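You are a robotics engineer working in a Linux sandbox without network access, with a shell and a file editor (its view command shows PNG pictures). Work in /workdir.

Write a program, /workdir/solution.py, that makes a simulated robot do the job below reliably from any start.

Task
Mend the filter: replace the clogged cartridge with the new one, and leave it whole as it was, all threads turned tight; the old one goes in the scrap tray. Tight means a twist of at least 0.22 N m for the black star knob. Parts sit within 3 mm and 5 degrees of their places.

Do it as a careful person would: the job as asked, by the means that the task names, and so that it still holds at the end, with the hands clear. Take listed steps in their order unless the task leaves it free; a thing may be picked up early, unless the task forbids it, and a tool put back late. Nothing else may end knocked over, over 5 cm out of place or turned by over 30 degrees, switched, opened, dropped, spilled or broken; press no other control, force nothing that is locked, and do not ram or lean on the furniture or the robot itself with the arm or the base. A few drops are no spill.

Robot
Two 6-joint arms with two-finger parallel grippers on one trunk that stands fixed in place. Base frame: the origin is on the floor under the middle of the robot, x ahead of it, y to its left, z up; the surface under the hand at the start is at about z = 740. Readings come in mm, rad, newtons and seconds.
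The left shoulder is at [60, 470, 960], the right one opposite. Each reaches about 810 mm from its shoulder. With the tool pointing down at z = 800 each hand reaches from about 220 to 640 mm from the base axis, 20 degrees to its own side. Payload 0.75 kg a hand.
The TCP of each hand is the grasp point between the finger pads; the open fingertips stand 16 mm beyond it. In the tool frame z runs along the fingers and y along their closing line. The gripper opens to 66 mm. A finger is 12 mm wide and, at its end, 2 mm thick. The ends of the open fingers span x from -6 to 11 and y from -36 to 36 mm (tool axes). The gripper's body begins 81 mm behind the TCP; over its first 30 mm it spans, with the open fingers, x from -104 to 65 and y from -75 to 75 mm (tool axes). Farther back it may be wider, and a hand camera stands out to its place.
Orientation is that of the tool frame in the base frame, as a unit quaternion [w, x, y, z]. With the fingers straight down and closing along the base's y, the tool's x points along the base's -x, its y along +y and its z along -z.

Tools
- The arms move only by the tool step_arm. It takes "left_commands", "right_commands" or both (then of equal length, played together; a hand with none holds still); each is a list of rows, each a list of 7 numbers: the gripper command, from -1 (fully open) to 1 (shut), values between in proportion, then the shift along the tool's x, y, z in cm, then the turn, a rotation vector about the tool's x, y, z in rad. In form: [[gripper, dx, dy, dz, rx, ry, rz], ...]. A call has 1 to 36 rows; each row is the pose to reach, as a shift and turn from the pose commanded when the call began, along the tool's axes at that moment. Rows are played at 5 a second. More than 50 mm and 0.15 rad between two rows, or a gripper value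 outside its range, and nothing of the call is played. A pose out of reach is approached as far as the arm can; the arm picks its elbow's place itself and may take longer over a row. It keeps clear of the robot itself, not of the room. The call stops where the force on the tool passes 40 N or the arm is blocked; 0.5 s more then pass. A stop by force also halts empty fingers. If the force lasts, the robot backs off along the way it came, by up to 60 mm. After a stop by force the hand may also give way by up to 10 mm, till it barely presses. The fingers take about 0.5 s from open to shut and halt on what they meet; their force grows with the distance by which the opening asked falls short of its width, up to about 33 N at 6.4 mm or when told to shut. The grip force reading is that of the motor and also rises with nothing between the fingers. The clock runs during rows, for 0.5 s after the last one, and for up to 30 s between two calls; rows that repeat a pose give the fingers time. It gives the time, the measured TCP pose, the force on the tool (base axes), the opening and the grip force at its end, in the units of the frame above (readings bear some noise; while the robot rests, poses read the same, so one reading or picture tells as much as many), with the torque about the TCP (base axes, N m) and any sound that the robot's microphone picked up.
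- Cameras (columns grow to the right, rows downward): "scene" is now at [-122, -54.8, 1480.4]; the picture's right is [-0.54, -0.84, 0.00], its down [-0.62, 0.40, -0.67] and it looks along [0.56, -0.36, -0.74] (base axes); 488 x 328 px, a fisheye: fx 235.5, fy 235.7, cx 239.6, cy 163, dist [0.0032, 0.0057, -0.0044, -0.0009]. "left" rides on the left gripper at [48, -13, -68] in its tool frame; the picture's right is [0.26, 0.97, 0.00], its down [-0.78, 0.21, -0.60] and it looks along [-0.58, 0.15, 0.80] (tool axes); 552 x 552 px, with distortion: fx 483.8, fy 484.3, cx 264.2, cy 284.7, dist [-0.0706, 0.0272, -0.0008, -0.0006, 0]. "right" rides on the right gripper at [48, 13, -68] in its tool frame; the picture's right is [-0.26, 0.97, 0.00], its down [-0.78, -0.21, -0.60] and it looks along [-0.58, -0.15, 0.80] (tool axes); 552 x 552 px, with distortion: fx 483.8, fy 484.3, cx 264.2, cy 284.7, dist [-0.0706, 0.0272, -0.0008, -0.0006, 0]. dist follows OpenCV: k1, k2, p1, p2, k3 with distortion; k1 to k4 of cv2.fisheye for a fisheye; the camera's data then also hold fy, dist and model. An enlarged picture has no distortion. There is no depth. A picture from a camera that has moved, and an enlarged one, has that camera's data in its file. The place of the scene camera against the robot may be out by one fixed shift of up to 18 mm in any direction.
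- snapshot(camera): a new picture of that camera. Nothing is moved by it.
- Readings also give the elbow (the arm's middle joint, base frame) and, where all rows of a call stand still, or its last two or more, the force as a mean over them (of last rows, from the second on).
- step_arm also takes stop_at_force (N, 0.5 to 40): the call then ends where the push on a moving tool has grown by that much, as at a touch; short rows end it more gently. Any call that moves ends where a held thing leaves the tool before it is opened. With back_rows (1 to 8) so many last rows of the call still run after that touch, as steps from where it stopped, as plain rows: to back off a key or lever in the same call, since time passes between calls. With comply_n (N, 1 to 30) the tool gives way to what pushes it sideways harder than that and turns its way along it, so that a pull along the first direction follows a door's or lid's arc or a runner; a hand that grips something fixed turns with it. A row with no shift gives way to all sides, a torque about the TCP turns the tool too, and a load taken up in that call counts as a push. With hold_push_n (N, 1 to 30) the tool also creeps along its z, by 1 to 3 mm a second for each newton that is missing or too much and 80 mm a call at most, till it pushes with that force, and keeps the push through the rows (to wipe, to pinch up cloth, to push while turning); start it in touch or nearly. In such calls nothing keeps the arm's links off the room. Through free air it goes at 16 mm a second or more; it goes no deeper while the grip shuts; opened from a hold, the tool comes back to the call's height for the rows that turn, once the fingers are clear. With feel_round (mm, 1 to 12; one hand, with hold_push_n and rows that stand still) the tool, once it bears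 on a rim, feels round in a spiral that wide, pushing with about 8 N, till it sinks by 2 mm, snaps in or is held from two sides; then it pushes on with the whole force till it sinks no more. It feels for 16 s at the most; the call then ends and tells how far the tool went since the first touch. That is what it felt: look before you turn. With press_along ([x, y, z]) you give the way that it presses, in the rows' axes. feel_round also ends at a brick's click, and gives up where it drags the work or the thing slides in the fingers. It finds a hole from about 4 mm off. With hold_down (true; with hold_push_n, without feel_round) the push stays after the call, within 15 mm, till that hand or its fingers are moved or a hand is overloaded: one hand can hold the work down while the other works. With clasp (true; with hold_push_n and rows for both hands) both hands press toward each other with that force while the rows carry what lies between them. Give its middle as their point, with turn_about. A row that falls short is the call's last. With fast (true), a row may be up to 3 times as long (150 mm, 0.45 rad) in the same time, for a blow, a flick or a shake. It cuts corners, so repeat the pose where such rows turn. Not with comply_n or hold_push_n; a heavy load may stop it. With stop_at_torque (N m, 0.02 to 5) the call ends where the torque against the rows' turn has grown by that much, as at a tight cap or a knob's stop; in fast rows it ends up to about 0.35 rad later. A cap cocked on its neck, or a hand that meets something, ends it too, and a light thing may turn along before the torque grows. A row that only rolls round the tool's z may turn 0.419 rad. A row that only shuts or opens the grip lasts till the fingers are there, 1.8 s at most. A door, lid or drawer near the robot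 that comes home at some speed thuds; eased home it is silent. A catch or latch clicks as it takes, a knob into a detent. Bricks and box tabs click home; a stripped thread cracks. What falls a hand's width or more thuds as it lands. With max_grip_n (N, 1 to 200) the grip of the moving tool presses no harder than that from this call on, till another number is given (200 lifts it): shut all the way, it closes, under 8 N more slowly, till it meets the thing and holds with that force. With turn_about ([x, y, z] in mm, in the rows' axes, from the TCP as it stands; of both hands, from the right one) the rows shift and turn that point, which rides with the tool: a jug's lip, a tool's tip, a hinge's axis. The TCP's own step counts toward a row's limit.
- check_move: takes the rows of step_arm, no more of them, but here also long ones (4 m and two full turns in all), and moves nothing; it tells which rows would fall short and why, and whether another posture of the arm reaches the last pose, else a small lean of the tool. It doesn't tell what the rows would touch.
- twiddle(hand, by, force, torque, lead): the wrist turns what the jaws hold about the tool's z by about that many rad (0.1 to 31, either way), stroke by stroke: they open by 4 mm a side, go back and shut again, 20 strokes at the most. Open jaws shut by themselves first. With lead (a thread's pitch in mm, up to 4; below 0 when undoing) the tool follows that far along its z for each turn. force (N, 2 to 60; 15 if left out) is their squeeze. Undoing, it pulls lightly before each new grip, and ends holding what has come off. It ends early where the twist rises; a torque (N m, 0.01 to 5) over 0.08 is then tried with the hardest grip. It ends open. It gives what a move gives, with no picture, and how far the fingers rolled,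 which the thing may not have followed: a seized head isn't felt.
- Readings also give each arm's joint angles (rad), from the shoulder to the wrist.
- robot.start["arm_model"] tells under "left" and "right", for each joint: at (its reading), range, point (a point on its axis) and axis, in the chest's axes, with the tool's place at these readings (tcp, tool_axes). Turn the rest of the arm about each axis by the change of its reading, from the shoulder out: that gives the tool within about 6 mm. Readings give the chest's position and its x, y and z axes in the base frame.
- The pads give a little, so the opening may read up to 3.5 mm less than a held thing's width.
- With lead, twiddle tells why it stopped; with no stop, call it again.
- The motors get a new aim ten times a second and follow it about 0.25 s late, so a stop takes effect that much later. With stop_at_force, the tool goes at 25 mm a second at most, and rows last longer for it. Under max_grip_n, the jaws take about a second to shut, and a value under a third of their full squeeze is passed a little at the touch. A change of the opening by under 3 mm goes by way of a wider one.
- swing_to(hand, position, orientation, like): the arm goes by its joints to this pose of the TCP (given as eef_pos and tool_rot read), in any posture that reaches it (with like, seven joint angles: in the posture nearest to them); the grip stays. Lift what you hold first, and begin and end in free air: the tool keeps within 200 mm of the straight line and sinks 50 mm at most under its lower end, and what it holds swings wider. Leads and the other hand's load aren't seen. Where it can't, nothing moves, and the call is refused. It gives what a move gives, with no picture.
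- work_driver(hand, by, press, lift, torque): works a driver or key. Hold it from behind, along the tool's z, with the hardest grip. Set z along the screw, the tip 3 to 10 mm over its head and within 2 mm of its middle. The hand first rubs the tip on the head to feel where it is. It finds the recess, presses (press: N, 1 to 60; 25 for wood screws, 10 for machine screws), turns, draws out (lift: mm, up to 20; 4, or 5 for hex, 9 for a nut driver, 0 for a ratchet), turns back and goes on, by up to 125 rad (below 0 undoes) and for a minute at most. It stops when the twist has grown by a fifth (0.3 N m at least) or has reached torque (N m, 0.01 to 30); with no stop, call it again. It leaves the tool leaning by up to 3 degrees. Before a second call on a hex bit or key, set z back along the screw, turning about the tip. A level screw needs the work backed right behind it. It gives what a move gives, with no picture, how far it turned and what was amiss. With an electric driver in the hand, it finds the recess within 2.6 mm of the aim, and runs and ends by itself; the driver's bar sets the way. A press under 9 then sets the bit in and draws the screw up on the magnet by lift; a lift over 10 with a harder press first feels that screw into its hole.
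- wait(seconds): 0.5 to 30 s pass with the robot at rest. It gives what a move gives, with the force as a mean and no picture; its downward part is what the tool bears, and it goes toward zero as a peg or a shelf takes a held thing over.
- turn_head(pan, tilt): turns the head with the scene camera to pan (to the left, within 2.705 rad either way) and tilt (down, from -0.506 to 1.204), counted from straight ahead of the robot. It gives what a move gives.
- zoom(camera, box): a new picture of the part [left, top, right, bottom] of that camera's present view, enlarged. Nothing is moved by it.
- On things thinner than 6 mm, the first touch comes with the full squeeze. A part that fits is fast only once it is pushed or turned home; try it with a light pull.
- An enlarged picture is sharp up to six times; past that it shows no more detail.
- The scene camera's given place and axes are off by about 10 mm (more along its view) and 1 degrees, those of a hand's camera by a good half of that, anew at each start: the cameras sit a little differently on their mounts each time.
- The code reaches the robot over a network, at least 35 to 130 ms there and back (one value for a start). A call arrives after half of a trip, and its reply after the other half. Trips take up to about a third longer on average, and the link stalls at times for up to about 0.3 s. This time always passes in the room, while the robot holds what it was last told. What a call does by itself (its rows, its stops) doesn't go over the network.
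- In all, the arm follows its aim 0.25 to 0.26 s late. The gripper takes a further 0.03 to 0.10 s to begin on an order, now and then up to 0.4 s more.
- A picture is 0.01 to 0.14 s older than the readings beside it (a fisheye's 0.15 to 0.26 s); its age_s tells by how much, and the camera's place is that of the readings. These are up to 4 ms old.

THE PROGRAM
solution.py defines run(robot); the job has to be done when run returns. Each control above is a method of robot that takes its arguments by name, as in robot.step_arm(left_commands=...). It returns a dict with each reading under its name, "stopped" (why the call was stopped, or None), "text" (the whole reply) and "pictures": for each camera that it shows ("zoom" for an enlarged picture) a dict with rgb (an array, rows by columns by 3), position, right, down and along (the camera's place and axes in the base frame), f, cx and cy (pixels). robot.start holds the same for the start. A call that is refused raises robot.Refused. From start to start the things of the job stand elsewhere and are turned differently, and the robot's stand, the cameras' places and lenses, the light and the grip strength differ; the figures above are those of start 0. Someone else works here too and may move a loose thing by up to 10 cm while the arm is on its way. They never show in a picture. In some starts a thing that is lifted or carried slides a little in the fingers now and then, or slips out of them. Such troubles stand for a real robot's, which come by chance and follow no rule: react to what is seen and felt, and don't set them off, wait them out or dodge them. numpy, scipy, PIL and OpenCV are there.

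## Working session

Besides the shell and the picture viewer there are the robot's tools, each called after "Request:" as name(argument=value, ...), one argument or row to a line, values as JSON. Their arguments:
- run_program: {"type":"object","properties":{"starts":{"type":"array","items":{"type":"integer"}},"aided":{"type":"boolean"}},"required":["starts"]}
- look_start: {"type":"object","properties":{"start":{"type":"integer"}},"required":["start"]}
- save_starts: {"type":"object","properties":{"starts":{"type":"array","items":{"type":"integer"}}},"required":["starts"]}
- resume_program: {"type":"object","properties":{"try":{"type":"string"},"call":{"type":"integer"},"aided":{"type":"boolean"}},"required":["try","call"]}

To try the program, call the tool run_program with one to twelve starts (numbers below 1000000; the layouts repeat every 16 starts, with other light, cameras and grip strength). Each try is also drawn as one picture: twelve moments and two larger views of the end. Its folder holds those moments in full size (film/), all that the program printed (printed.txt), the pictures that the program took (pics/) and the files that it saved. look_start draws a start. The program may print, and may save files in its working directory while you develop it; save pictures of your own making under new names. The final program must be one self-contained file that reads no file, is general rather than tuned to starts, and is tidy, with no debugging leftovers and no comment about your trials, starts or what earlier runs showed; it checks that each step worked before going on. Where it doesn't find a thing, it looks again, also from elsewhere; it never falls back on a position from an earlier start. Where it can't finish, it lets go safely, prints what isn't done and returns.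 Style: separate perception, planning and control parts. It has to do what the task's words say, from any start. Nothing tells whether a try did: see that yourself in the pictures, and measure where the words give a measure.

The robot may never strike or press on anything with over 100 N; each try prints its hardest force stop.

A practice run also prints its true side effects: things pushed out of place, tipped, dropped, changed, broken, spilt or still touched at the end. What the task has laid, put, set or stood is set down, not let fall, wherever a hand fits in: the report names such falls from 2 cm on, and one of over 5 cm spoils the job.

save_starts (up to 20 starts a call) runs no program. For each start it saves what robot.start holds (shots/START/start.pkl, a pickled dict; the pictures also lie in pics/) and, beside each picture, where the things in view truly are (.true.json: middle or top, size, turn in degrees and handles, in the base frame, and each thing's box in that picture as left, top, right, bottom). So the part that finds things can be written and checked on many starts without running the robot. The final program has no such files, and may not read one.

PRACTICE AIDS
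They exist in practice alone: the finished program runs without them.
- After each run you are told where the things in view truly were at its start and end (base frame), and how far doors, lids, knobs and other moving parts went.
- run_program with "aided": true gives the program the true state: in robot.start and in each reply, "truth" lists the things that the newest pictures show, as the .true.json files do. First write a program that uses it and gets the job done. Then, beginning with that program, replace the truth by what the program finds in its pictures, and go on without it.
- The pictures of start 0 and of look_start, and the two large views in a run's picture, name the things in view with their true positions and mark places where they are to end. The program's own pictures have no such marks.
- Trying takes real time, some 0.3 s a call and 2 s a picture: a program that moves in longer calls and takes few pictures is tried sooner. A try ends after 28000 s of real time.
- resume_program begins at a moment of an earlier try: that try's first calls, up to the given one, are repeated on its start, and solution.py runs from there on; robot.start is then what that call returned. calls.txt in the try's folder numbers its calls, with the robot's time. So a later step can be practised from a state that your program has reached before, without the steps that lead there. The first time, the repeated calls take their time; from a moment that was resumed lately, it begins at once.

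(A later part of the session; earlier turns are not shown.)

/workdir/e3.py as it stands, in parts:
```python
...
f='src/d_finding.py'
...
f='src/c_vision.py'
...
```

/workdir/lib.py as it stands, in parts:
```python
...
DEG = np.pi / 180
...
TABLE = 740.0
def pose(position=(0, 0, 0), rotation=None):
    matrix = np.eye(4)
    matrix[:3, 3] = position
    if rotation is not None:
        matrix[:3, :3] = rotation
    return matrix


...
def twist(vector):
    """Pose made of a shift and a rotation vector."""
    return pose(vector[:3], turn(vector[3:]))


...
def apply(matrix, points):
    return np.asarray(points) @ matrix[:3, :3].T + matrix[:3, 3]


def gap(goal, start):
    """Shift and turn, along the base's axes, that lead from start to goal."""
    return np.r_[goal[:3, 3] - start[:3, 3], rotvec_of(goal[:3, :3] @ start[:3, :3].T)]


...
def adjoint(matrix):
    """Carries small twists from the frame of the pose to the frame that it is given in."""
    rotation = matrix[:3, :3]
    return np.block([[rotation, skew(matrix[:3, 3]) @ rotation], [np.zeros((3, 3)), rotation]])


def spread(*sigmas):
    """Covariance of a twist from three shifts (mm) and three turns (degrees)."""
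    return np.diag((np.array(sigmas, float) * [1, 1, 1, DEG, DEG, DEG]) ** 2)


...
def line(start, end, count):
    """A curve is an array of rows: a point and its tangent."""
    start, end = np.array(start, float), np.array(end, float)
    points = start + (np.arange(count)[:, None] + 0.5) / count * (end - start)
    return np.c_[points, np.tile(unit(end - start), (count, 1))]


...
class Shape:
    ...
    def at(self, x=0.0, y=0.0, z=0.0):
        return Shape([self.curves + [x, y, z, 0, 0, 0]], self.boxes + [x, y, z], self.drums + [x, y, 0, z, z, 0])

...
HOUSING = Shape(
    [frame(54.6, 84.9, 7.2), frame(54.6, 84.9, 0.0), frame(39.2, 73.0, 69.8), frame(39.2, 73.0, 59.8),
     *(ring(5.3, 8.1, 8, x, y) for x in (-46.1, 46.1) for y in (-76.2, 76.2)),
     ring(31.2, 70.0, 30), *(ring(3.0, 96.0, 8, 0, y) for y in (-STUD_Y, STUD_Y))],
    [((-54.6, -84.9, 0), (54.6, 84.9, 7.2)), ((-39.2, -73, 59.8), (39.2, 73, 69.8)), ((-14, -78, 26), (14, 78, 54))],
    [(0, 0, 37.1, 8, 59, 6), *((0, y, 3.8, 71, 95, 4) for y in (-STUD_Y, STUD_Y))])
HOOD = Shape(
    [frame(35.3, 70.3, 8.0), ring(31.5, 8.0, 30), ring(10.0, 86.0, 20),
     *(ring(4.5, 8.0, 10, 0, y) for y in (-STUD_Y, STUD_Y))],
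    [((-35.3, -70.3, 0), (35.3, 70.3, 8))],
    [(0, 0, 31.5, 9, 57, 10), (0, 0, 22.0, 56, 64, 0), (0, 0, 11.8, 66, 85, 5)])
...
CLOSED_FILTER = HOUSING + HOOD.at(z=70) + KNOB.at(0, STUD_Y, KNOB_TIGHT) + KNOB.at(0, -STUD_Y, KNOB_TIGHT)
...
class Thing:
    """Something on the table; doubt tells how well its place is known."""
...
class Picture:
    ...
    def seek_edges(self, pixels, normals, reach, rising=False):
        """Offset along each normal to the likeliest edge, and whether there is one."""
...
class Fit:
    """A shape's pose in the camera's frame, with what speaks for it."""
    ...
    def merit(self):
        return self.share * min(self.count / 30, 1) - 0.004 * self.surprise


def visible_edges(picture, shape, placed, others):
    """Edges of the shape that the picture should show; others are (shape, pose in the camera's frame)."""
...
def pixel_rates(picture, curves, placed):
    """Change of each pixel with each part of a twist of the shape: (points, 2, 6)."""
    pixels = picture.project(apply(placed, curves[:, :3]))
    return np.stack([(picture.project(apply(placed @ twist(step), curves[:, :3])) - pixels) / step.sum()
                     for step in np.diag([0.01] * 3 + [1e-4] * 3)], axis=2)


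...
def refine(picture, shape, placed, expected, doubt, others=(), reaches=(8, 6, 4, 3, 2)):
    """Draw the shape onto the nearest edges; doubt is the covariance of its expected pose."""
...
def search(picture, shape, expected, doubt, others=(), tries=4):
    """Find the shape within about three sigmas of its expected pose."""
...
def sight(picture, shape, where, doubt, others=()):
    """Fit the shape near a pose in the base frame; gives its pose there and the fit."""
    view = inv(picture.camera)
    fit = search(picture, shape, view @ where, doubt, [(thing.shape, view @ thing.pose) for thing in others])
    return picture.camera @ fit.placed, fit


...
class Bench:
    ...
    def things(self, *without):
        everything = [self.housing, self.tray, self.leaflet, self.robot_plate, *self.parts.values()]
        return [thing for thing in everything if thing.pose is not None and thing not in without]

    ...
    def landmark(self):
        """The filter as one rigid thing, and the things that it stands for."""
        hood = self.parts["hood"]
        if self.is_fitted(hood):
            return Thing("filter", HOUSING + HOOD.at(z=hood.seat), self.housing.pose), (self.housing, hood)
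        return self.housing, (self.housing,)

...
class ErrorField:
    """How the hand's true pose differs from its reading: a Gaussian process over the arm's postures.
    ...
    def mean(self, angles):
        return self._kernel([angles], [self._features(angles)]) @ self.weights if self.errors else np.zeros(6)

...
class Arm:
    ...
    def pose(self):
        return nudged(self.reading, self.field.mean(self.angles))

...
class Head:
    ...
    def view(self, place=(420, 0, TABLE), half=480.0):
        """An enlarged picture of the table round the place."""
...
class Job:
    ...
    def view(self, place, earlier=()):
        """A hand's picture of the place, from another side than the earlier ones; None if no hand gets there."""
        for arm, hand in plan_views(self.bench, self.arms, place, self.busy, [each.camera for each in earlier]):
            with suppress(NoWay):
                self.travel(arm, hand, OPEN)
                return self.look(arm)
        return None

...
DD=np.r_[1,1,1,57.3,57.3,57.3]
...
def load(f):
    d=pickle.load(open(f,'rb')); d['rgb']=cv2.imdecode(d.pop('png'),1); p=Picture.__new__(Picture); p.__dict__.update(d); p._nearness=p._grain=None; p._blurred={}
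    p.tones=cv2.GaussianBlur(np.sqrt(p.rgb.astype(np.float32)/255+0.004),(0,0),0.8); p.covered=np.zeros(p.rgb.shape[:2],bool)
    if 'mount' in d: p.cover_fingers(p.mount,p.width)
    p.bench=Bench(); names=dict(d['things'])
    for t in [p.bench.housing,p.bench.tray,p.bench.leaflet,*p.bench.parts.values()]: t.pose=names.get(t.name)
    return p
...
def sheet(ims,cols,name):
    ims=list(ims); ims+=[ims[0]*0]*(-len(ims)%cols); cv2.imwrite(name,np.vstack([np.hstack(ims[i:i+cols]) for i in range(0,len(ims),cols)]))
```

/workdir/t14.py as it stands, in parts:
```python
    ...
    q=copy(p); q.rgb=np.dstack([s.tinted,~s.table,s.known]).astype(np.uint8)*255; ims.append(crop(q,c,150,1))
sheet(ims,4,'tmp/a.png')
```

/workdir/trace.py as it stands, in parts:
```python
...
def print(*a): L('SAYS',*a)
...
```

```bash
cd /workdir && export OMP_NUM_THREADS=1 OPENBLAS_NUM_THREADS=1 && grep -hE "examine|found" runs/035*/log.txt | cut -c1-150; cat > cal2.py <<'E'
from lib import *
import glob,sys
from multiprocessing import Pool
def one(f):
    p=load(f)
    if not hasattr(p,'angles'): return None
    b=p.bench; F=b.housing.pose; lm=Thing('f',CLOSED_FILTER,F)
    tm=adjoint(inv(F)@pose(p.hand[:3,3]))
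    fits=[sight(p,HOUSING+HOOD.at(z=70),F,tm@spread(*[k]*3,*[k*.4]*3)@tm.T,b.things(b.housing,b.parts['hood']))[1] for k in (2,4,7)]
    fit=max(fits,key=lambda f:f.share)
    true=F@inv(p.mount@fit.placed)
    noise=inv(tm.T@fit.information@tm+inv(spread(30,30,30,10,10,10)))
    return dict(f=f,arm=p.arm,share=fit.share,count=fit.count,err=gap(true,p.reading),res=gap(true,p.hand),noise=noise,angles=p.angles,J=p.J,points=p.points,reading=p.reading,cmd=p.cmd,F=p.F)
if __name__=='__main__':
    cv2.setNumThreads(0)
    R=[r for r in Pool().map(one,sorted(glob.glob('runs/035*/p*.pkl'))) if r]
    pickle.dump(R,open('tmp/cal.pk','wb'))
    for r in R[:68]: print(r['f'][-15:],r['arm'][0],'%.2f %3d'%(r['share'],r['count']),r['angles']/DEG,r['res']*DD)
E
time python cal2.py
```

```text
  32   54   examine [ 399.9 -191.5  772.7] 0.72 [ 391.1 -191.5  782.3] tilt 0
  32   54   found new cartridge  [ 391.1 -191.5  739.8] err [ 1.2 -0.6  0.3] tilt 0
  32   56   examine [ 429.6 -193.9  773.4] 0.71 [ 418.1 -193.6  783.2] tilt 0
  32   56   found new cartridge 0.97/30/1 0.00/0/0 [ 418.1 -193.6  740.7] err [ 3.8 -1.1  1.2] tilt 0
  32   54   examine [ 479.8 -258.1  772.8] 0.69 [ 470.  -255.7  783.9] tilt 0
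  32   54   found new cartridge  [ 470.  -255.7  741.4] err [ 0.1 -1.2  1.9] tilt 0
art21/p0035.pkl l 0.92 234 [63.2 20.  94.9 -0.2 67.2 37.9] [ 0.3 -0.6 -0.2 -0.2 -0.2 -0.2]
art21/p0037.pkl l 0.82 314 [ 65.1  24.7  65.4 -10.4 110.9 -21.8] [-1.3  0.3 -1.3 -0.5 -0.6  0. ]
art21/p0039.pkl l 0.87 344 [ 73.2   2.4 116.2 -47.3  53.5 -77.5] [-1.2  0.3 -1.7 -0.3 -0.3  0. ]
art21/p0041.pkl l 0.78 237 [ 46.9  11.3 100.   -0.3  70.4 -83. ] [ 0.7 -1.  -0.4  0.2  0.3 -0.1]
art21/p0043.pkl l 0.81 227 [71.9 24.2 87.9 -0.1 70.  73. ] [ 0.4 -0.8 -0.4 -0.1 -0.1 -0.1]
art21/p0045.pkl l 0.71 340 [ 70.   -1.9 111.9  -0.5  72.3  24.9] [ 2.4 -0.9  0.8 -0.   0.4 -0.1]
art21/p0047.pkl l 0.88 272 [ 64.6  10.8 104.4  -0.3  66.6  34.1] [ 0.5  0.  -0.1 -0.3 -0.  -0.2]
art21/p0049.pkl l 0.82 364 [ 43.8  12.3  93.4  -0.2  76.2 -83.3] [ 1.3  0.2 -0.4 -0.1  0.5 -0. ]
art21/p0051.pkl l 0.76 278 [ 83.3   2.9 116.5 -22.2  46.2 115.4] [ 1.1 -0.5  1.1 -0.   0.3  0. ]
art21/p0053.pkl l 0.86 321 [ 64.3   3.9 104.4  -0.2  73.8   4.9] [ 1.3 -0.6 -0.2 -0.2  0.2 -0.1]
art21/p0055.pkl l 0.82 261 [72.2  9.5 96.8 -0.3 75.6 33.7] [ 1.9 -0.8  0.4 -0.1  0.2 -0. ]
art21/p0057.pkl l 0.65 329 [ 38.7  42.2  55.2   7.2 104.1 -90.6] [-0.7 -0.4 -0.  -0.  -0.1 -0. ]
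art21/p0059.pkl l 0.90 269 [63.6 11.2 94.1 -0.3 76.9 31.6] [ 1.   0.1 -0.2 -0.2 -0.  -0.1]
art21/p0061.pkl l 0.88 287 [ 46.   14.  101.9  -0.1  66.  -54. ] [ 0.6 -0.1 -0.5 -0.2  0.3 -0.1]
art21/p0063.pkl l 0.79 275 [72.3 29.7 67.7 -0.3 84.6 81.8] [ 1.7 -0.2  0.1 -0.   0.2  0.1]
art21/p0065.pkl l 0.78 233 [70.  30.5 80.4  0.  70.9 77.6] [ 0.5 -1.  -0.7  0.2 -0.1  0.1]
art21/p0067.pkl l 0.79 364 [ 54.7  -2.  109.8  -0.5  74.5 -29.1] [ 0.  -1.7 -0.2  0.  -0.1  0.1]
art21/p0069.pkl l 0.82 295 [  39.9   35.    45.2   -0.2  101.6 -145.1] [-4.1 -1.   0.9  0.3 -0.7 -0. ]
art21/p0071.pkl l 0.76 268 [  51.5   33.    63.4   -0.2   85.6 -145.9] [ 0.1 -0.2 -0.3  0.1  0.1 -0. ]
art21/p0073.pkl l 0.80 284 [ 54.2  16.1  97.6  -0.5  68.3 -46.2] [ 0.1 -0.6 -0.3 -0.1  0.  -0. ]
art21/p0075.pkl l 0.83 315 [  53.     6.   120.7  -39.4   19.1 -108.8] [ 0.9  0.1 -1.  -0.1  0.6 -0.1]
art21/p0077.pkl l 0.79 363 [ 56.8   1.7 102.   -0.2  78.4 -32.1] [-0.6 -1.1 -0.6 -0.  -0.3  0.1]
art21/p0079.pkl l 0.82 258 [ 52.9  13.7  90.4   7.6  54.3 136.6] [ 0.3  0.  -1.9  0.3 -0.   0.2]
art21/p0081.pkl l 0.79 333 [ 59.9   5.8 105.1  -0.3  71.2  -1.5] [ 0.6 -0.8 -0.3 -0.1  0.1  0. ]
art21/p0083.pkl l 0.91 262 [63.8 14.5 92.2  4.  70.1 51.2] [ 1.1 -0.5 -0.5 -0.   0.1 -0.1]
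art21/p0085.pkl l 0.75 261 [  49.5   29.1   70.7   -0.2   82.1 -109.4] [-0.1 -0.3 -0.7  0.   0.1 -0. ]
art21/p0087.pkl l 0.72 259 [  47.7   46.    42.4    0.2   93.7 -155.3] [-3.3 -0.   1.9  0.2 -1.1  0. ]
art21/p0089.pkl l 0.71 225 [  49.3   38.3   64.9   -0.2   78.7 -138. ] [-0.6 -0.4 -0.2  0.1 -0.1 -0. ]
art21/p0092.pkl l 0.79 338 [ 71.   34.8  60.7  -0.1  86.8 101.7] [ 0.9 -0.2  0.2 -0.1 -0.   0.1]
art21/p0094.pkl l 0.75 305 [  44.4   27.5   68.4   -2.3   83.4 -125.5] [-1.7 -0.8 -0.6  0.1 -0.4 -0.1]
art21/p0096.pkl l 0.88 363 [ 45.1  15.5  92.9  -0.2  73.7 -70.2] [ 1.4  0.2 -0.3 -0.2  0.5 -0.1]
art21/p0098.pkl l 0.86 223 [  46.2   39.5   63.    -0.3   79.5 -151.8] [ 0.6 -0.1 -0.8  0.   0.3 -0.1]
art21/p0100.pkl l 0.84 363 [ 43.    9.5  91.   -0.3  81.3 -81.2] [ 1.6 -0.  -0.2 -0.1  0.5 -0.1]
art21/p0102.pkl l 0.86 313 [ 61.4   4.7 105.4  -0.1  71.9  20.4] [ 0.9 -0.5 -0.3 -0.2  0.  -0.1]
art21/p0105.pkl r 0.89 288 [ 79.2  45.4  48.4 -35.4  91.2 -64.7] [ 0.7  0.7  0.6 -0.7  0.3  0. ]
art21/p0107.pkl r 0.80 352 [67.1 31.9 54.6 -2.  91.6 -8.7] [-1.1  0.2 -0.2  0.  -0.2  0.2]
art21/p0109.pkl r 0.82 209 [80.7 29.1 83.8 -7.3 36.7 90.2] [ 0.7 -0.6 -1.  -0.1 -0.1  0.2]
art21/p0111.pkl r 0.88 293 [ 59.8  38.1  62.6  -2.2  77.5 -54.7] [ 0.6  0.3  0.4 -0.2  0.3  0.1]
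art21/p0113.pkl r 0.88 273 [ 62.   43.7  49.3  -2.2  85.  -80.6] [ 1.  -0.   0.2  0.1  0.2  0.4]
art21/p0115.pkl r 0.84 273 [ 60.3  38.1  57.   -2.1  82.9 -32.1] [ 0.8  1.2  0.1 -0.2  0.3  0.1]
art21/p0117.pkl r 0.90 326 [ 62.1  28.1  75.5  -2.   74.5 -22.4] [ 0.  -0.   0.2  0.  -0.1  0.1]
art21/p0119.pkl r 0.87 343 [70.4 23.6 75.4 -1.8 78.9 -2.8] [ 0.3  0.3  0.  -0.2  0.1  0.1]
art21/p0121.pkl r 0.81 268 [ 86.8  35.   68.1 -25.4  60.9 113.1] [ 0.5 -0.5 -0.9 -0.1 -0.   0.2]
art21/p0123.pkl r 0.86 311 [ 58.8  27.4  73.9  -2.2  77.  -48.4] [ 0.3  0.7  0.3 -0.1  0.3  0.1]
art21/p0125.pkl r 0.74 340 [69.4 29.9 60.9 -1.7 87.4  8.1] [ 0.2  0.2 -0.2  0.   0.   0.1]
art21/p0127.pkl r 0.83 328 [ 57.5  28.9  68.5  -2.3  80.9 -59.1] [ 0.6  0.3  0.4 -0.1  0.4  0.2]
art21/p0129.pkl r 0.77 341 [72.8 21.2 72.7 -1.8 84.3 23.7] [ 1.   0.2 -0.   0.   0.2  0.2]
art21/p0131.pkl r 0.82 346 [69.1 23.1 71.  -2.1 83.7  5.3] [ 0.1  0.3  0.3 -0.1  0.2  0.1]
art21/p0133.pkl r 0.76 321 [ 51.8  48.7  41.   -2.3  88.4 -94.7] [ 0.3  0.4  1.2 -0.2 -0.1  0.3]
art21/p0135.pkl r 0.86 277 [77.6 39.5 46.5 -1.8 92.3 42.3] [ 0.9  0.3 -0.4  0.   0.1  0.2]
art21/p0137.pkl r 0.83 305 [ 63.7  13.  108.4  21.7  38.5 -11.8] [ 0.4 -0.6  0.1  0.  -0.   0.1]
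art21/p0139.pkl r 0.82 286 [79.  29.  67.5 -1.8 81.7 56.7] [ 1.2 -0.1 -0.5 -0.   0.1  0.2]
art21/p0141.pkl r 0.84 253 [ 78.5  43.3  48.4 -14.  101.   32.2] [ 0.7  0.1 -0.5  0.1  0.1  0.2]
art21/p0143.pkl r 0.88 186 [61.3 38.1 56.4 -2.1 83.6 -8.8] [ 0.3  1.2 -0.  -0.2  0.1 -0. ]
art21/p0145.pkl r 0.90 350 [ 80.7  -1.3 124.3  -9.8  35.1  33. ] [ 0.  -1.7 -1.4  0.  -0.1  0.3]
art21/p0147.pkl r 0.90 272 [74.7 45.  38.9 -1.9 94.1 55.6] [ 0.5  0.6 -0.4  0.  -0.   0.2]
art21/p0149.pkl r 0.90 333 [ 57.3  24.   63.1  -2.1  91.1 -55.1] [-0.3  1.8  0.1 -0.4  0.   0.2]
art21/p0151.pkl r 0.86 371 [ 43.1  33.3  68.8  23.2  89.1 -50. ] [ 1.8 -0.1  0.6  0.3  0.5  0.3]
art21/p0153.pkl r 0.83 335 [69.3 32.7 64.5 -2.2 80.7  5.8] [ 0.6  0.4 -0.3  0.1  0.2  0.1]
art21/p0155.pkl r 0.84 360 [ 56.6  35.4  51.6  -2.2  91.1 -73.7] [ 0.7  0.6  0.5 -0.2  0.3  0.3]
art21/p0157.pkl r 0.86 326 [ 84.3  33.6  67.8 -23.8  83.7  19. ] [ 0.4 -0.4 -0.9  0.   0.   0.1]
art21/p0159.pkl r 0.83 275 [71.  41.8 54.  -2.1 82.5 17.2] [ 0.5  0.1 -0.5 -0.  -0.   0.2]
art21/p0161.pkl r 0.89 334 [ 59.   28.5  56.4  -2.1  93.  -39.5] [-0.4  2.1  0.3 -0.4  0.1  0.1]
art21/p0163.pkl r 0.93 269 [50.9 23.3 83.7 43.4 50.9 69.3] [ 1.1 -0.1 -0.5  0.2 -0.2  0. ]
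art21/p0165.pkl r 0.84 328 [74.1 24.5 72.5 -1.8 78.9 31.1] [ 1.1  0.4 -0.5 -0.   0.2  0.1]
art21/p0167.pkl r 0.78 285 [70.2 39.5 47.7 -2.  90.6 13.7] [ 0.3  1.   0.6 -0.3  0.   0.1]
art21/p0169.pkl r 0.84 348 [ 51.   24.3  89.3  14.7  53.  -75.9] [ 1.2 -0.5 -0.2  0.1  0.4  0.2]
art21/p0171.pkl r 0.77 336 [69.5 33.6 62.5 -1.9 82.  -9.9] [ 0.1  0.5 -0.4 -0.   0.   0.2]
real	0m57.067s
user	1m48.429s
sys	0m1.911s
```

```bash
cd /workdir && export OMP_NUM_THREADS=1 OPENBLAS_NUM_THREADS=1 && cat > cal3.py <<'E'
from lib import *
R=[r for r in pickle.load(open('tmp/cal.pk','rb')) if r['share']>0.64]
groups={}
for r in R: groups.setdefault((r['f'].split('/')[1],r['arm']),[]).append(r)
def torques(r,com=(0,0,-130)):
    J,P,T=r['J'],r['points'],r['reading']; ax=J[3:].T
    masses=[(apply(T,com),1.0,6),((P[2]+P[4])/2,1.0,3),((P[1]+P[2])/2,1.5,2)]
    return np.array([sum(m*np.cross(c-P[j],[0,0,-1])@ax[j] for c,m,n in masses if j<n) for j in range(6)])
def base(r):
    T=r['reading']; return np.c_[r['J'],adjoint(pose((400,0,TABLE)-T[:3,3])),np.kron(np.eye(2),T[:3,:3])]*ErrorField.SCALES
if __name__=='__main__':
    im=np.full((6*150,6*220,3),255,np.uint8)
    for gi,(g,rs) in enumerate(groups.items()):
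        Fm=np.vstack([base(r) for r in rs]); y=np.concatenate([r['err'] for r in rs]); N=np.zeros((len(y),len(y)))
        for i,r in enumerate(rs): N[6*i:6*i+6,6*i:6*i+6]=r['noise']+ErrorField.NOISE+ErrorField.LOCAL
        w=Fm.T@np.linalg.solve(Fm@Fm.T+N,y); res=(y-Fm@w).reshape(-1,6)
        print(g,len(rs),res.std(0)*DD,np.abs(res).max(0)*DD)
        dq=np.array([np.linalg.solve(r['J'],e) for r,e in zip(rs,res)])/DEG; tq=np.array([torques(r) for r in rs])
        for j in range(6):
            x=tq[:,j] if j not in (0,5) else np.array([r['angles'][j] for r in rs]); s=np.abs(x).max()+1e-6
            cv2.rectangle(im,(j*220,gi*150),(j*220+220,gi*150+150),(0,0,0)); cv2.line(im,(j*220+110,gi*150),(j*220+110,gi*150+150),(200,200,200))
            for a,b in zip(x,dq[:,j]): cv2.circle(im,(int(j*220+110+100*a/s),int(gi*150+75-70*np.clip(b,-1,1))),2,(200,0,0),-1)
            cv2.putText(im,'%.0f'%s,(j*220+3,gi*150+12),0,.4,(0,0,0))
    cv2.imwrite('tmp/a.png',im)
E
python cal3.py
```

```text
('035_start21', 'left') 34 [1.1 0.5 0.6 0.1 0.3 0.1] [3.7 1.1 2.2 0.4 1.1 0.2]
('035_start21', 'right') 34 [0.5 0.4 0.3 0.2 0.2 0.1] [1.3 1.2 1.  0.3 0.4 0.2]
('035_start3', 'left') 34 [0.4 0.4 0.3 0.1 0.2 0.1] [1.  1.3 0.9 0.5 0.3 0.3]
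('035_start3', 'right') 34 [0.5 0.4 0.4 0.1 0.2 0.1] [1.1 1.1 1.2 0.3 0.3 0.2]
('035_start8', 'left') 34 [0.6 0.3 0.5 0.1 0.2 0.1] [2.2 0.7 1.2 0.2 0.4 0.2]
('035_start8', 'right') 34 [0.6 0.6 0.4 0.2 0.2 0.1] [1.5 2.9 1.1 0.6 0.4 0.2]
```

View /workdir/tmp/a.png

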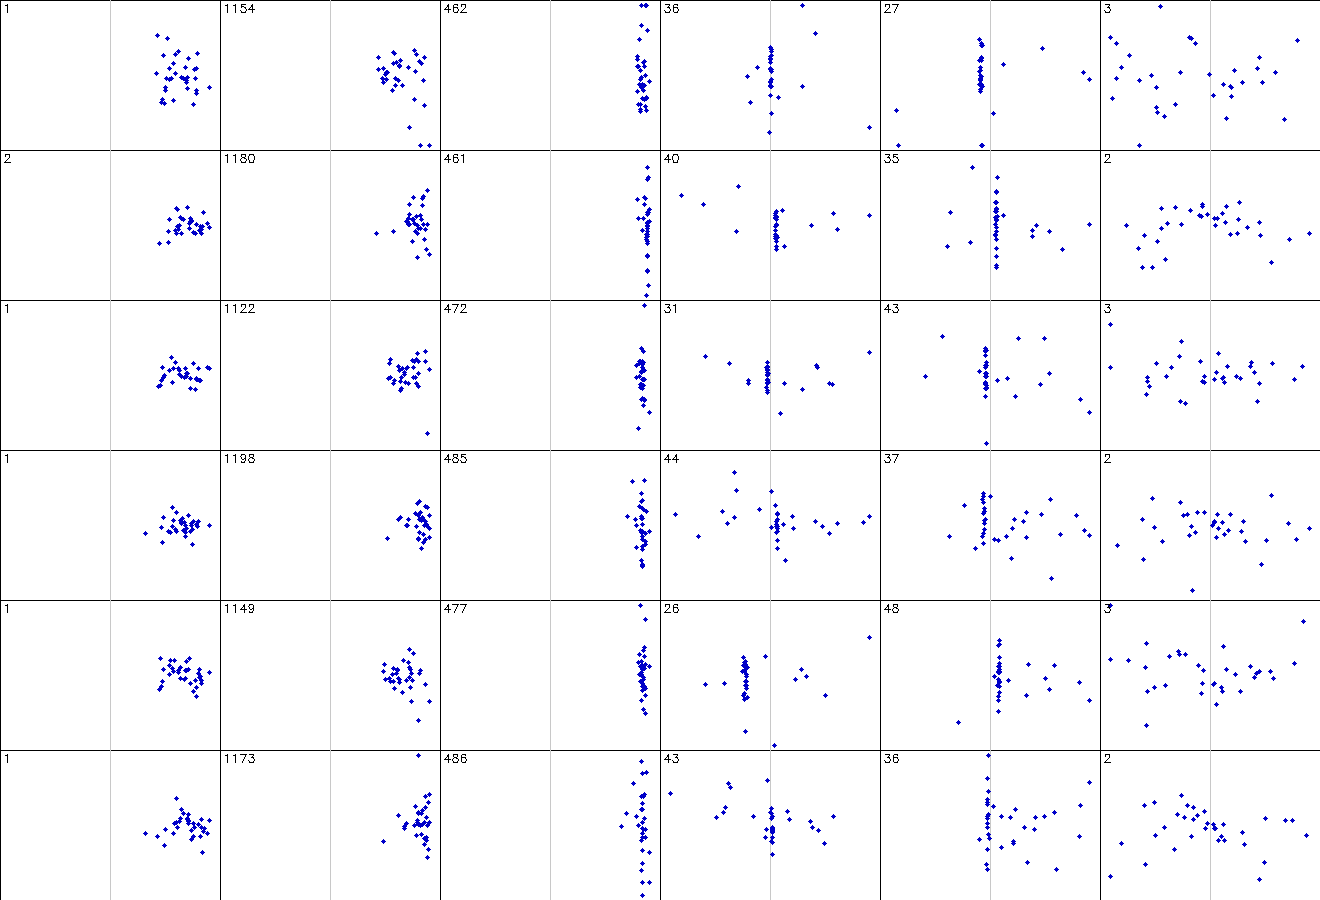

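```bash
cd /workdir && export OMP_NUM_THREADS=1 OPENBLAS_NUM_THREADS=1 && cat > cal4.py <<'E'
from lib import *
import sys
ims=[]
for f in sys.argv[1:]:
    p=load(f); b=p.bench; F=b.housing.pose; S=HOUSING+HOOD.at(z=70); oth=b.things(b.housing,b.parts['hood'])
    tm=adjoint(inv(F)@pose(p.hand[:3,3]))
    fits=[sight(p,S,F,tm@spread(*[k]*3,*[k*.4]*3)@tm.T,oth)[1] for k in (.5,1,2,4,7)]
    print(f[-20:]); 
    for fit in fits: print('   %.2f %d'%(fit.share,fit.count),gap(F@inv(p.mount@fit.placed),p.hand)*DD)
    fit=max(fits,key=lambda f:f.share)
    im=(255*(p.rgb[:,:,::-1]/255.)**0.6).astype(np.uint8).copy()
    c,px,nn=visible_edges(p,S,fit.placed,[(t.shape,inv(p.camera)@t.pose) for t in oth]); o,fd=p.seek_edges(px,nn,2)
    for u,a,k in zip(px,o,fd): cv2.circle(im,tuple(np.round(u*16).astype(int)),20,(0,255,255) if k and abs(a)<.9 else (0,0,255),-1,cv2.LINE_AA,4)
    ims.append(im)
sheet(ims,3,'tmp/a.png')
E
python cal4.py runs/035_start21/p0069.pkl runs/035_start21/p0087.pkl runs/034_start8/p0013.pkl runs/034_start8/p0015.pkl runs/034_start8/p0041.pkl runs/034_start8/p0113.pkl
```

```text
35_start21/p0069.pkl
   0.78 296 [-0.8  0.   0.1  0.1  0.   0. ]
   0.78 296 [-1.9 -0.2  0.3  0.1 -0.2  0. ]
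   0.79 296 [-3.2 -0.5  0.5  0.2 -0.5  0. ]
   0.81 296 [-3.9 -0.8  0.7  0.2 -0.6 -0. ]
   0.82 295 [-4.1 -1.   0.9  0.3 -0.7 -0. ]
35_start21/p0087.pkl
   0.73 258 [ 0.3 -0.  -0.3  0.2  0.1 -0. ]
   0.64 259 [-0.9  0.1  0.4  0.2 -0.3  0. ]
   0.72 259 [-3.3 -0.   1.9  0.2 -1.1  0. ]
   0.71 259 [-3.6 -0.   1.9  0.2 -1.2  0. ]
   0.71 259 [-3.6 -0.   1.9  0.2 -1.2  0.1]
034_start8/p0013.pkl
   0.45 261 [ 0.8 -0.4  0.6 -0.2 -0.5  0.1]
   0.51 255 [ 2.4 -0.8  0.4 -0.8 -0.5  0.5]
   0.62 246 [ 7.2 -3.8  0.  -0.1 -0.3  0.2]
   0.82 260 [10.7 -9.6 -4.1  0.9  0.4  0. ]
   0.82 259 [10.9 -9.8 -4.1  0.9  0.4 -0. ]
034_start8/p0015.pkl
   0.69 307 [-0.  -0.  -0.1 -0.   0.   0. ]
   0.69 307 [-0.  -0.  -0.1 -0.   0.   0. ]
   0.87 305 [-0.3 -3.9 -4.1  0.7  0.3  0. ]
   0.88 305 [-0.3 -4.  -4.1  0.7  0.3  0. ]
   0.68 307 [-0.  -0.1 -0.1  0.   0.   0. ]
034_start8/p0041.pkl
   0.74 282 [ 0.1 -0.4 -0.3  0.2  0.  -0. ]
   0.75 281 [ 0.3 -0.6 -0.5  0.3  0.1 -0. ]
   0.76 281 [ 0.5 -0.8 -0.6  0.3  0.1  0. ]
   0.77 281 [ 0.5 -0.8 -0.6  0.3  0.1  0. ]
   0.77 281 [ 0.5 -0.8 -0.6  0.3  0.1  0. ]
034_start8/p0113.pkl
   0.63 222 [-0.3 -1.1 -0.9  0.2 -0.1 -0.1]
   0.87 223 [-0.  -3.2 -1.5  0.6  0.2 -0.1]
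   0.85 224 [ 0.1 -3.4 -1.6  0.7  0.2 -0.1]
   0.85 223 [ 0.1 -3.5 -1.5  0.8  0.2 -0.1]
   0.83 223 [ 0.1 -3.6 -1.5  1.   0.2 -0.1]
```

View /workdir/tmp/a.png

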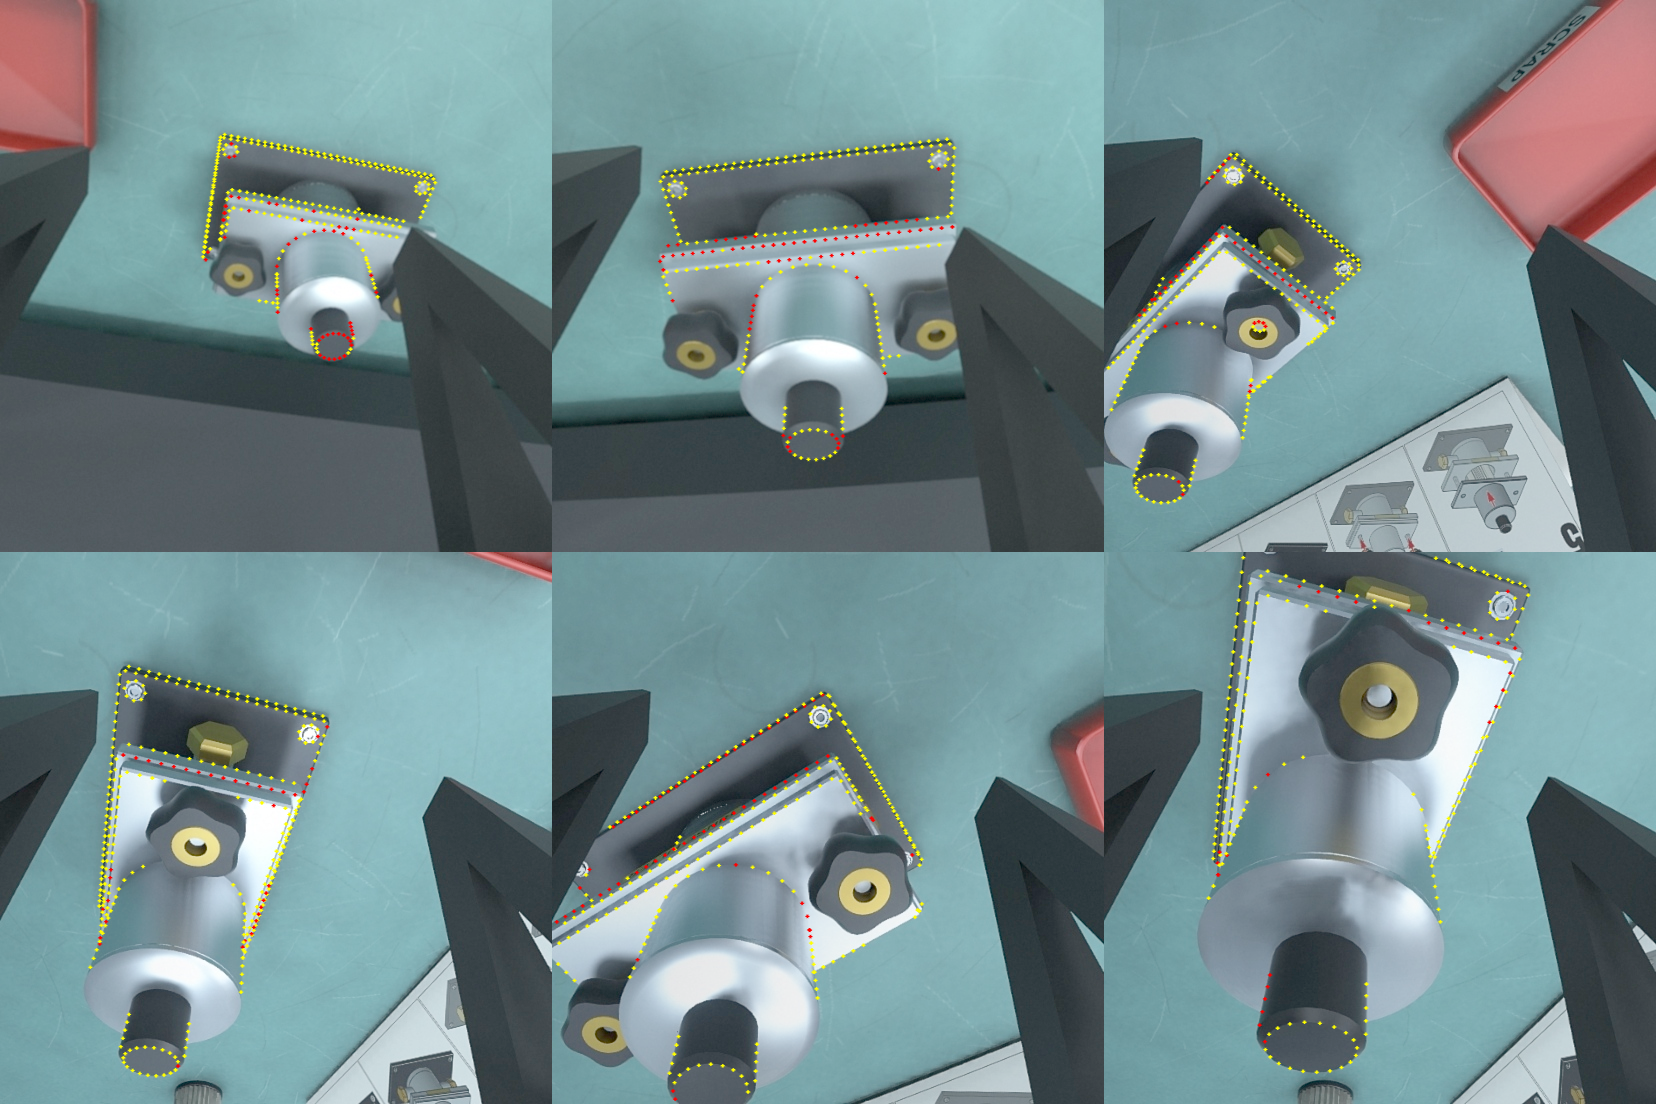

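```bash
cd /workdir && export OMP_NUM_THREADS=1 OPENBLAS_NUM_THREADS=1 && cat > cal5.py <<'E'
from lib import *
import glob,sys,re
from multiprocessing import Pool
def polish(picture, shape, fit, expected, doubt, others, amps=(-4,4,-8,8), nd=3):
    for _ in range(3):
        curves, _, normals = visible_edges(picture, shape, fit.placed, others)
        if len(curves)<8: break
        rates = np.einsum("nij,ni->nj", pixel_rates(picture, curves, fit.placed), normals)
        root = np.linalg.cholesky(doubt)
        _, sizes, ways = np.linalg.svd(rates @ root / np.sqrt(len(rates)), full_matrices=False)
        starts = [fit.placed @ twist(root @ way * np.clip(a/2 / size, -4, 4)) for way, size in zip(ways[-nd:], sizes[-nd:]) for a in amps]
        best = max((refine(picture, shape, start, expected, doubt, others, (4, 3, 2, 2)) for start in starts), key=Fit.merit)
        if best.merit() < fit.merit() + 0.02: break
        fit = best
    return fit
def one(f):
    p=load(f); b=p.bench; F=b.housing.pose; S=HOUSING+HOOD.at(z=70); view=inv(p.camera); oth=[(t.shape,view@t.pose) for t in b.things(b.housing,b.parts['hood'])]
    rng=np.random.default_rng(1); tm=adjoint(inv(F)@pose(p.hand[:3,3])); out=[]
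    for k in (8,8,8,2.5,2.5):
        D=tm@spread(*[k]*3,*[k*.3]*3)@tm.T; e=view@F@twist(rng.multivariate_normal(np.zeros(6),D/2))
        t0=time.time(); a=search(p,S,e,D,oth); t1=time.time(); c=polish(p,S,a,e,D,oth); t2=time.time(); d=polish(p,S,a,e,D,oth,(-3,3,-6,6),6); t3=time.time()
        g=max((a,search(p,S,e,D,oth,tries=16)),key=Fit.merit); t4=time.time()
        out.append([a.share,c.share,d.share,g.share,t1-t0,t2-t1,t3-t2,t4-t3])
    return f,np.array(out)
if __name__=='__main__':
    cv2.setNumThreads(0); fs=[]
    for d in sorted(glob.glob('runs/027*')+glob.glob('runs/03[45]*')):
        ns=[int(l.split()[0]) for l in open(d+'/log.txt') if '   loc' in l][:4]; fs+=[d+'/p%04d.pkl'%n for n in ns if n<30]
    R=Pool().map(one,fs); A=np.array([r[1] for r in R]); best=A[:,:,:4].max((1,2))
    np.set_printoptions(precision=2); print(len(fs),np.sort(best)[:10],A[:,:,4:].mean((0,1)))
    for th in (.05,.1): print(th,(A[:,:3,:4]<best[:,None,None]-th).mean((0,1)),(A[:,3:,:4]<best[:,None,None]-th).mean((0,1)))
E
time python cal5.py
```

```text
64 [0.74 0.75 0.76 0.77 0.77 0.77 0.77 0.77 0.78 0.79] [0.18 0.22 0.48 0.32]
0.05 [0.03 0.01 0.   0.01] [0.16 0.11 0.08 0.16]
0.1 [0.01 0.   0.   0.  ] [0.13 0.09 0.05 0.13]
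real	3m13.423s
user	6m22.621s
sys	0m0.962s
```

```bash
cd /workdir && export OMP_NUM_THREADS=1 OPENBLAS_NUM_THREADS=1 && cat > cal6.py <<'E'
from cal5 import *
def one(f):
    p=load(f); b=p.bench; F=b.housing.pose; S=HOUSING+HOOD.at(z=70); view=inv(p.camera); oth=[(t.shape,view@t.pose) for t in b.things(b.housing,b.parts['hood'])]
    rng=np.random.default_rng(1); tm=adjoint(inv(F)@pose(p.hand[:3,3])); out=[]
    ref=search(p,S,view@F,tm@spread(8,8,8,2.4,2.4,2.4)@tm.T,oth,tries=8); s=''
    for k in (2.5,2.5,1.2,1.2):
        D=tm@spread(*[k]*3,*[k*.3]*3)@tm.T; e=ref.placed@twist(rng.multivariate_normal(np.zeros(6),D/2))
        a=search(p,S,e,D,oth); r=refine(p,S,ref.placed,e,D,oth,(2,2))
        out.append([a.share,r.share])
        if a.share<r.share-.08: s+='\n%s k%.1f %.2f/%.0f ref %.2f/%.0f %s'%(f,k,a.share,a.surprise,r.share,r.surprise,gap(F@inv(p.mount@a.placed),F@inv(p.mount@r.placed))*DD)
    return s,np.array(out)
if __name__=='__main__':
    cv2.setNumThreads(0); fs=[]
    for d in sorted(glob.glob('runs/027*')+glob.glob('runs/03[45]*')):
        ns=[int(l.split()[0]) for l in open(d+'/log.txt') if '   loc' in l][:4]; fs+=[d+'/p%04d.pkl'%n for n in ns if n<30]
    R=Pool().map(one,fs); print(''.join(r[0] for r in R))
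E
time python cal6.py
```

```text
runs/035_start8/p0015.pkl k1.2 0.81/3 ref 0.91/1 [-0.6  1.4  0.  -0.4 -0.2  0.2]
runs/035_start8/p0015.pkl k1.2 0.80/7 ref 0.88/1 [-0.5  1.5  0.  -0.4 -0.2  0.2]
real	0m23.634s
user	0m45.699s
sys	0m0.718s
```

```bash
cd /workdir && export OMP_NUM_THREADS=1 OPENBLAS_NUM_THREADS=1 && cat > cal7.py <<'E'
from cal5 import *
def one(f):
    p=load(f); b=p.bench
    if not hasattr(p,'mount'): return None
    lm,it=b.landmark(); F=lm.pose; view=inv(p.camera); oth=[(t.shape,view@t.pose) for t in b.things(*it)]
    tm=adjoint(inv(F)@pose(p.hand[:3,3]))
    a=search(p,lm.shape,view@F,tm@spread(.8,.8,.8,.25,.25,.25)@tm.T,oth)
    if a.count<50: return None
    if a.share>=.75: return ''
    w=search(p,lm.shape,view@F,tm@spread(4,4,4,1.2,1.2,1.2)@tm.T,oth,tries=10)
    if w.share>max(a.share+.1,.7): return '%s %s %.2f/%d wide %.2f/%d/%.0f %s\n'%(f,p.held,a.share,a.count,w.share,w.count,w.surprise,gap(F@inv(p.mount@w.placed),F@inv(p.mount@a.placed))*DD)
    return ' '
if __name__=='__main__':
    cv2.setNumThreads(0); fs=sorted(glob.glob('runs/027*/p*.pkl')+glob.glob('runs/034*/p*.pkl'))
    R=[r for r in Pool().map(one,fs,8) if r is not None]; print(len(R),R.count(' '));print(''.join(r for r in R if r!=' '))
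E
time python cal7.py
```

```text
696 210
runs/027_start10/p0013.pkl None 0.30/344 wide 0.73/308/16 [13.6 -6.8 -0.7  0.3 -0.3  0.1]
runs/027_start10/p0129.pkl None 0.57/100 wide 0.80/88/1 [ 2.   0.4 -0.9 -0.2  1.1 -0.2]
runs/027_start10/p0146.pkl None 0.65/101 wide 0.80/87/2 [ 2.6 -0.2 -0.1 -0.3  1.9 -0.2]
runs/027_start10/p0202.pkl None 0.65/123 wide 0.78/123/0 [ 0.7 -0.1  0.3 -0.1  0.5  0.1]
runs/027_start12/p0013.pkl None 0.30/314 wide 0.85/333/18 [-14.9  -6.6   0.2   1.    0.1   0. ]
runs/027_start12/p0167.pkl None 0.55/65 wide 0.78/58/1 [ 1.  -0.3 -1.  -0.7  0.3 -0.7]
runs/027_start15/p0013.pkl None 0.17/354 wide 0.74/345/23 [-13.8 -11.8  -1.1   0.5   0.1   0.2]
runs/027_start15/p0135.pkl None 0.70/159 wide 0.80/160/0 [ 0.7  0.4  0.  -0.3  0.3 -0.2]
runs/027_start15/p0160.pkl None 0.75/59 wide 0.85/59/1 [ 0.2  0.1 -0.3 -0.3  0.1 -0.2]
runs/027_start15/p0194.pkl None 0.66/74 wide 0.83/66/1 [ 0.7  2.1 -0.2 -0.9  0.3 -0.5]
runs/027_start16/p0013.pkl None 0.23/351 wide 0.75/323/23 [-17.1  -6.8   0.    0.2  -0.2   0.1]
runs/027_start16/p0365.pkl None 0.68/69 wide 0.81/75/6 [-6.6  3.9  4.9  0.9 -0.1  0.3]
runs/027_start19/p0013.pkl None 0.32/250 wide 0.76/294/30 [  0.2 -22.4   0.1  -0.2   0.1  -0.2]
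runs/027_start19/p0238.pkl pressure plate 0.65/113 wide 0.79/113/1 [ 1.  -1.3  1.5  0.8  0.8  0.4]
runs/027_start19/p0249.pkl None 0.67/138 wide 0.78/138/1 [ 1.1 -1.4  1.5  0.8  0.9  0.4]
runs/027_start19/p0261.pkl spring 0.61/122 wide 0.76/123/1 [ 0.8 -1.4  1.6  0.8  0.8  0.4]
runs/027_start19/p0296.pkl None 0.73/121 wide 0.86/123/1 [-1.8  0.8 -0.5 -0.3 -0.8 -0.4]
runs/027_start20/p0124.pkl None 0.72/138 wide 0.84/134/2 [-0.1 -3.1 -0.5  1.6 -0.1  0.1]
runs/027_start20/p0345.pkl None 0.63/162 wide 0.74/162/0 [-0.2  0.3 -0.  -0.4 -0.1 -0.1]
runs/027_start22/p0013.pkl None 0.36/339 wide 0.87/343/5 [-9.7 -0.2  0.1  0.1  0.1 -0.1]
runs/027_start22/p0400.pkl None 0.65/99 wide 0.84/101/1 [ 0.3 -0.6  0.4  0.7  0.2  0.1]
runs/027_start22/p0405.pkl None 0.72/102 wide 0.84/101/0 [ 0.8 -0.8 -0.2  0.9  0.4 -0.1]
runs/027_start22/p0411.pkl None 0.66/100 wide 0.81/99/0 [ 0.3 -0.6  0.3  0.7  0.2  0.1]
runs/027_start29/p0013.pkl None 0.56/346 wide 0.79/333/5 [ 0.6  6.9 -0.2 -0.9  0.2 -0.3]
runs/027_start29/p0249.pkl pressure plate 0.72/54 wide 0.84/55/1 [-0.3  0.9 -0.3 -0.5 -0.3 -0.3]
runs/027_start29/p0263.pkl None 0.73/98 wide 0.84/97/0 [ 0.1 -0.1 -0.6 -0.1 -0.1 -0.1]
runs/027_start7/p0040.pkl None 0.64/85 wide 0.74/84/0 [-0.3 -0.5 -1.6  0.3 -0.1  0.1]
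runs/027_start7/p0100.pkl None 0.66/101 wide 0.81/97/0 [-0.1  0.1 -1.   0.1 -0.4 -0.2]
runs/027_start7/p0344.pkl None 0.65/82 wide 0.75/80/1 [-0.2 -0.3 -0.2  0.9 -0.2 -0.1]
runs/027_start7/p0357.pkl None 0.56/105 wide 0.74/105/0 [-0.2  1.3  0.6 -0.3 -0.1 -0.1]
runs/027_start7/p0362.pkl None 0.60/90 wide 0.72/90/2 [ 1.7  1.2  0.  -1.2  0.8  0.2]
runs/027_start7/p0391.pkl None 0.65/99 wide 0.76/99/0 [-0.1 -0.  -0.2  0.3 -0.1 -0.1]
runs/027_start7/p0404.pkl None 0.51/106 wide 0.71/107/0 [ 0.3 -0.  -0.3  0.5  0.2  0.2]
runs/027_start8/p0013.pkl None 0.49/261 wide 0.81/253/15 [ 9.8 -8.3 -5.4  1.4  0.7 -0.2]
runs/027_start8/p0015.pkl None 0.68/307 wide 0.87/306/2 [-0.2 -3.9 -3.8  0.7  0.3  0. ]
runs/027_start8/p0031.pkl None 0.43/223 wide 0.86/225/3 [-1.3 -3.8 -4.8  1.1 -0.  -0.1]
runs/027_start8/p0034.pkl None 0.54/146 wide 0.82/153/3 [-0.6 -1.8 -4.2  0.8  0.5 -0.2]
runs/027_start8/p0045.pkl None 0.66/119 wide 0.82/124/3 [-0.6 -3.1 -1.   1.6  0.  -0.5]
runs/027_start8/p0050.pkl None 0.66/123 wide 0.80/127/2 [-0.8 -3.3 -0.8  1.7 -0.1 -0.4]
runs/027_start8/p0054.pkl None 0.66/124 wide 0.77/119/1 [ 0.5  0.4 -0.7 -0.7  0.4 -0.2]
runs/027_start8/p0064.pkl None 0.65/118 wide 0.78/114/1 [ 0.6  0.1 -0.8 -0.2  0.6 -0.4]
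runs/027_start8/p0074.pkl None 0.65/119 wide 0.79/121/2 [-0.3 -2.  -1.8  0.9  0.1 -0.4]
runs/027_start8/p0084.pkl None 0.61/122 wide 0.76/118/1 [ 0.6  0.1 -0.8 -0.2  0.5 -0.5]
runs/027_start9/p0065.pkl left knob 0.68/63 wide 0.85/66/4 [-5.3 -1.3  1.3  1.  -1.1  1.1]
runs/027_start9/p0199.pkl new cartridge 0.73/114 wide 0.87/114/0 [-0.3  0.1  0.1 -0.  -0.1 -0. ]
runs/027_start9/p0219.pkl pressure plate 0.70/125 wide 0.83/112/0 [ 1.4  0.   0.4 -0.2  0.9 -0. ]
runs/027_start9/p0332.pkl None 0.68/57 wide 0.83/59/2 [-1.   0.8  3.1  1.3 -0.1  0.2]
runs/034_start8/p0013.pkl None 0.43/262 wide 0.82/260/15 [ 9.9 -9.2 -5.8  1.   0.9 -0. ]
runs/034_start8/p0015.pkl None 0.68/307 wide 0.87/305/2 [-0.2 -4.  -4.   0.7  0.3  0. ]
runs/034_start8/p0039.pkl None 0.57/265 wide 0.82/263/3 [-2.1 -1.9 -1.7  0.7 -0.7  0. ]
runs/034_start8/p0113.pkl None 0.66/223 wide 0.85/224/1 [ 0.3 -1.5 -0.6  0.3  0.2  0. ]
runs/034_start8/p0116.pkl None 0.53/163 wide 0.80/152/2 [ 1.6 -2.9 -0.5  1.1  0.7 -0.2]
runs/034_start8/p0121.pkl None 0.64/121 wide 0.80/123/2 [-0.4 -2.1 -1.   1.   0.1 -0.4]
runs/034_start8/p0126.pkl None 0.69/118 wide 0.83/124/2 [-0.5 -3.2 -1.2  1.5  0.  -0.6]
runs/034_start8/p0130.pkl None 0.66/120 wide 0.81/119/1 [ 0.6  0.1 -0.6 -0.2  0.5 -0.4]
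runs/034_start8/p0138.pkl None 0.66/125 wide 0.78/121/1 [ 0.7  0.1 -0.7 -0.2  0.6 -0.5]
runs/034_start8/p0222.pkl None 0.75/87 wide 0.85/87/0 [-0.1 -0.5  0.   0.2 -0.   0.1]

real	1m33.323s
user	2m57.651s
sys	0m6.570s
```

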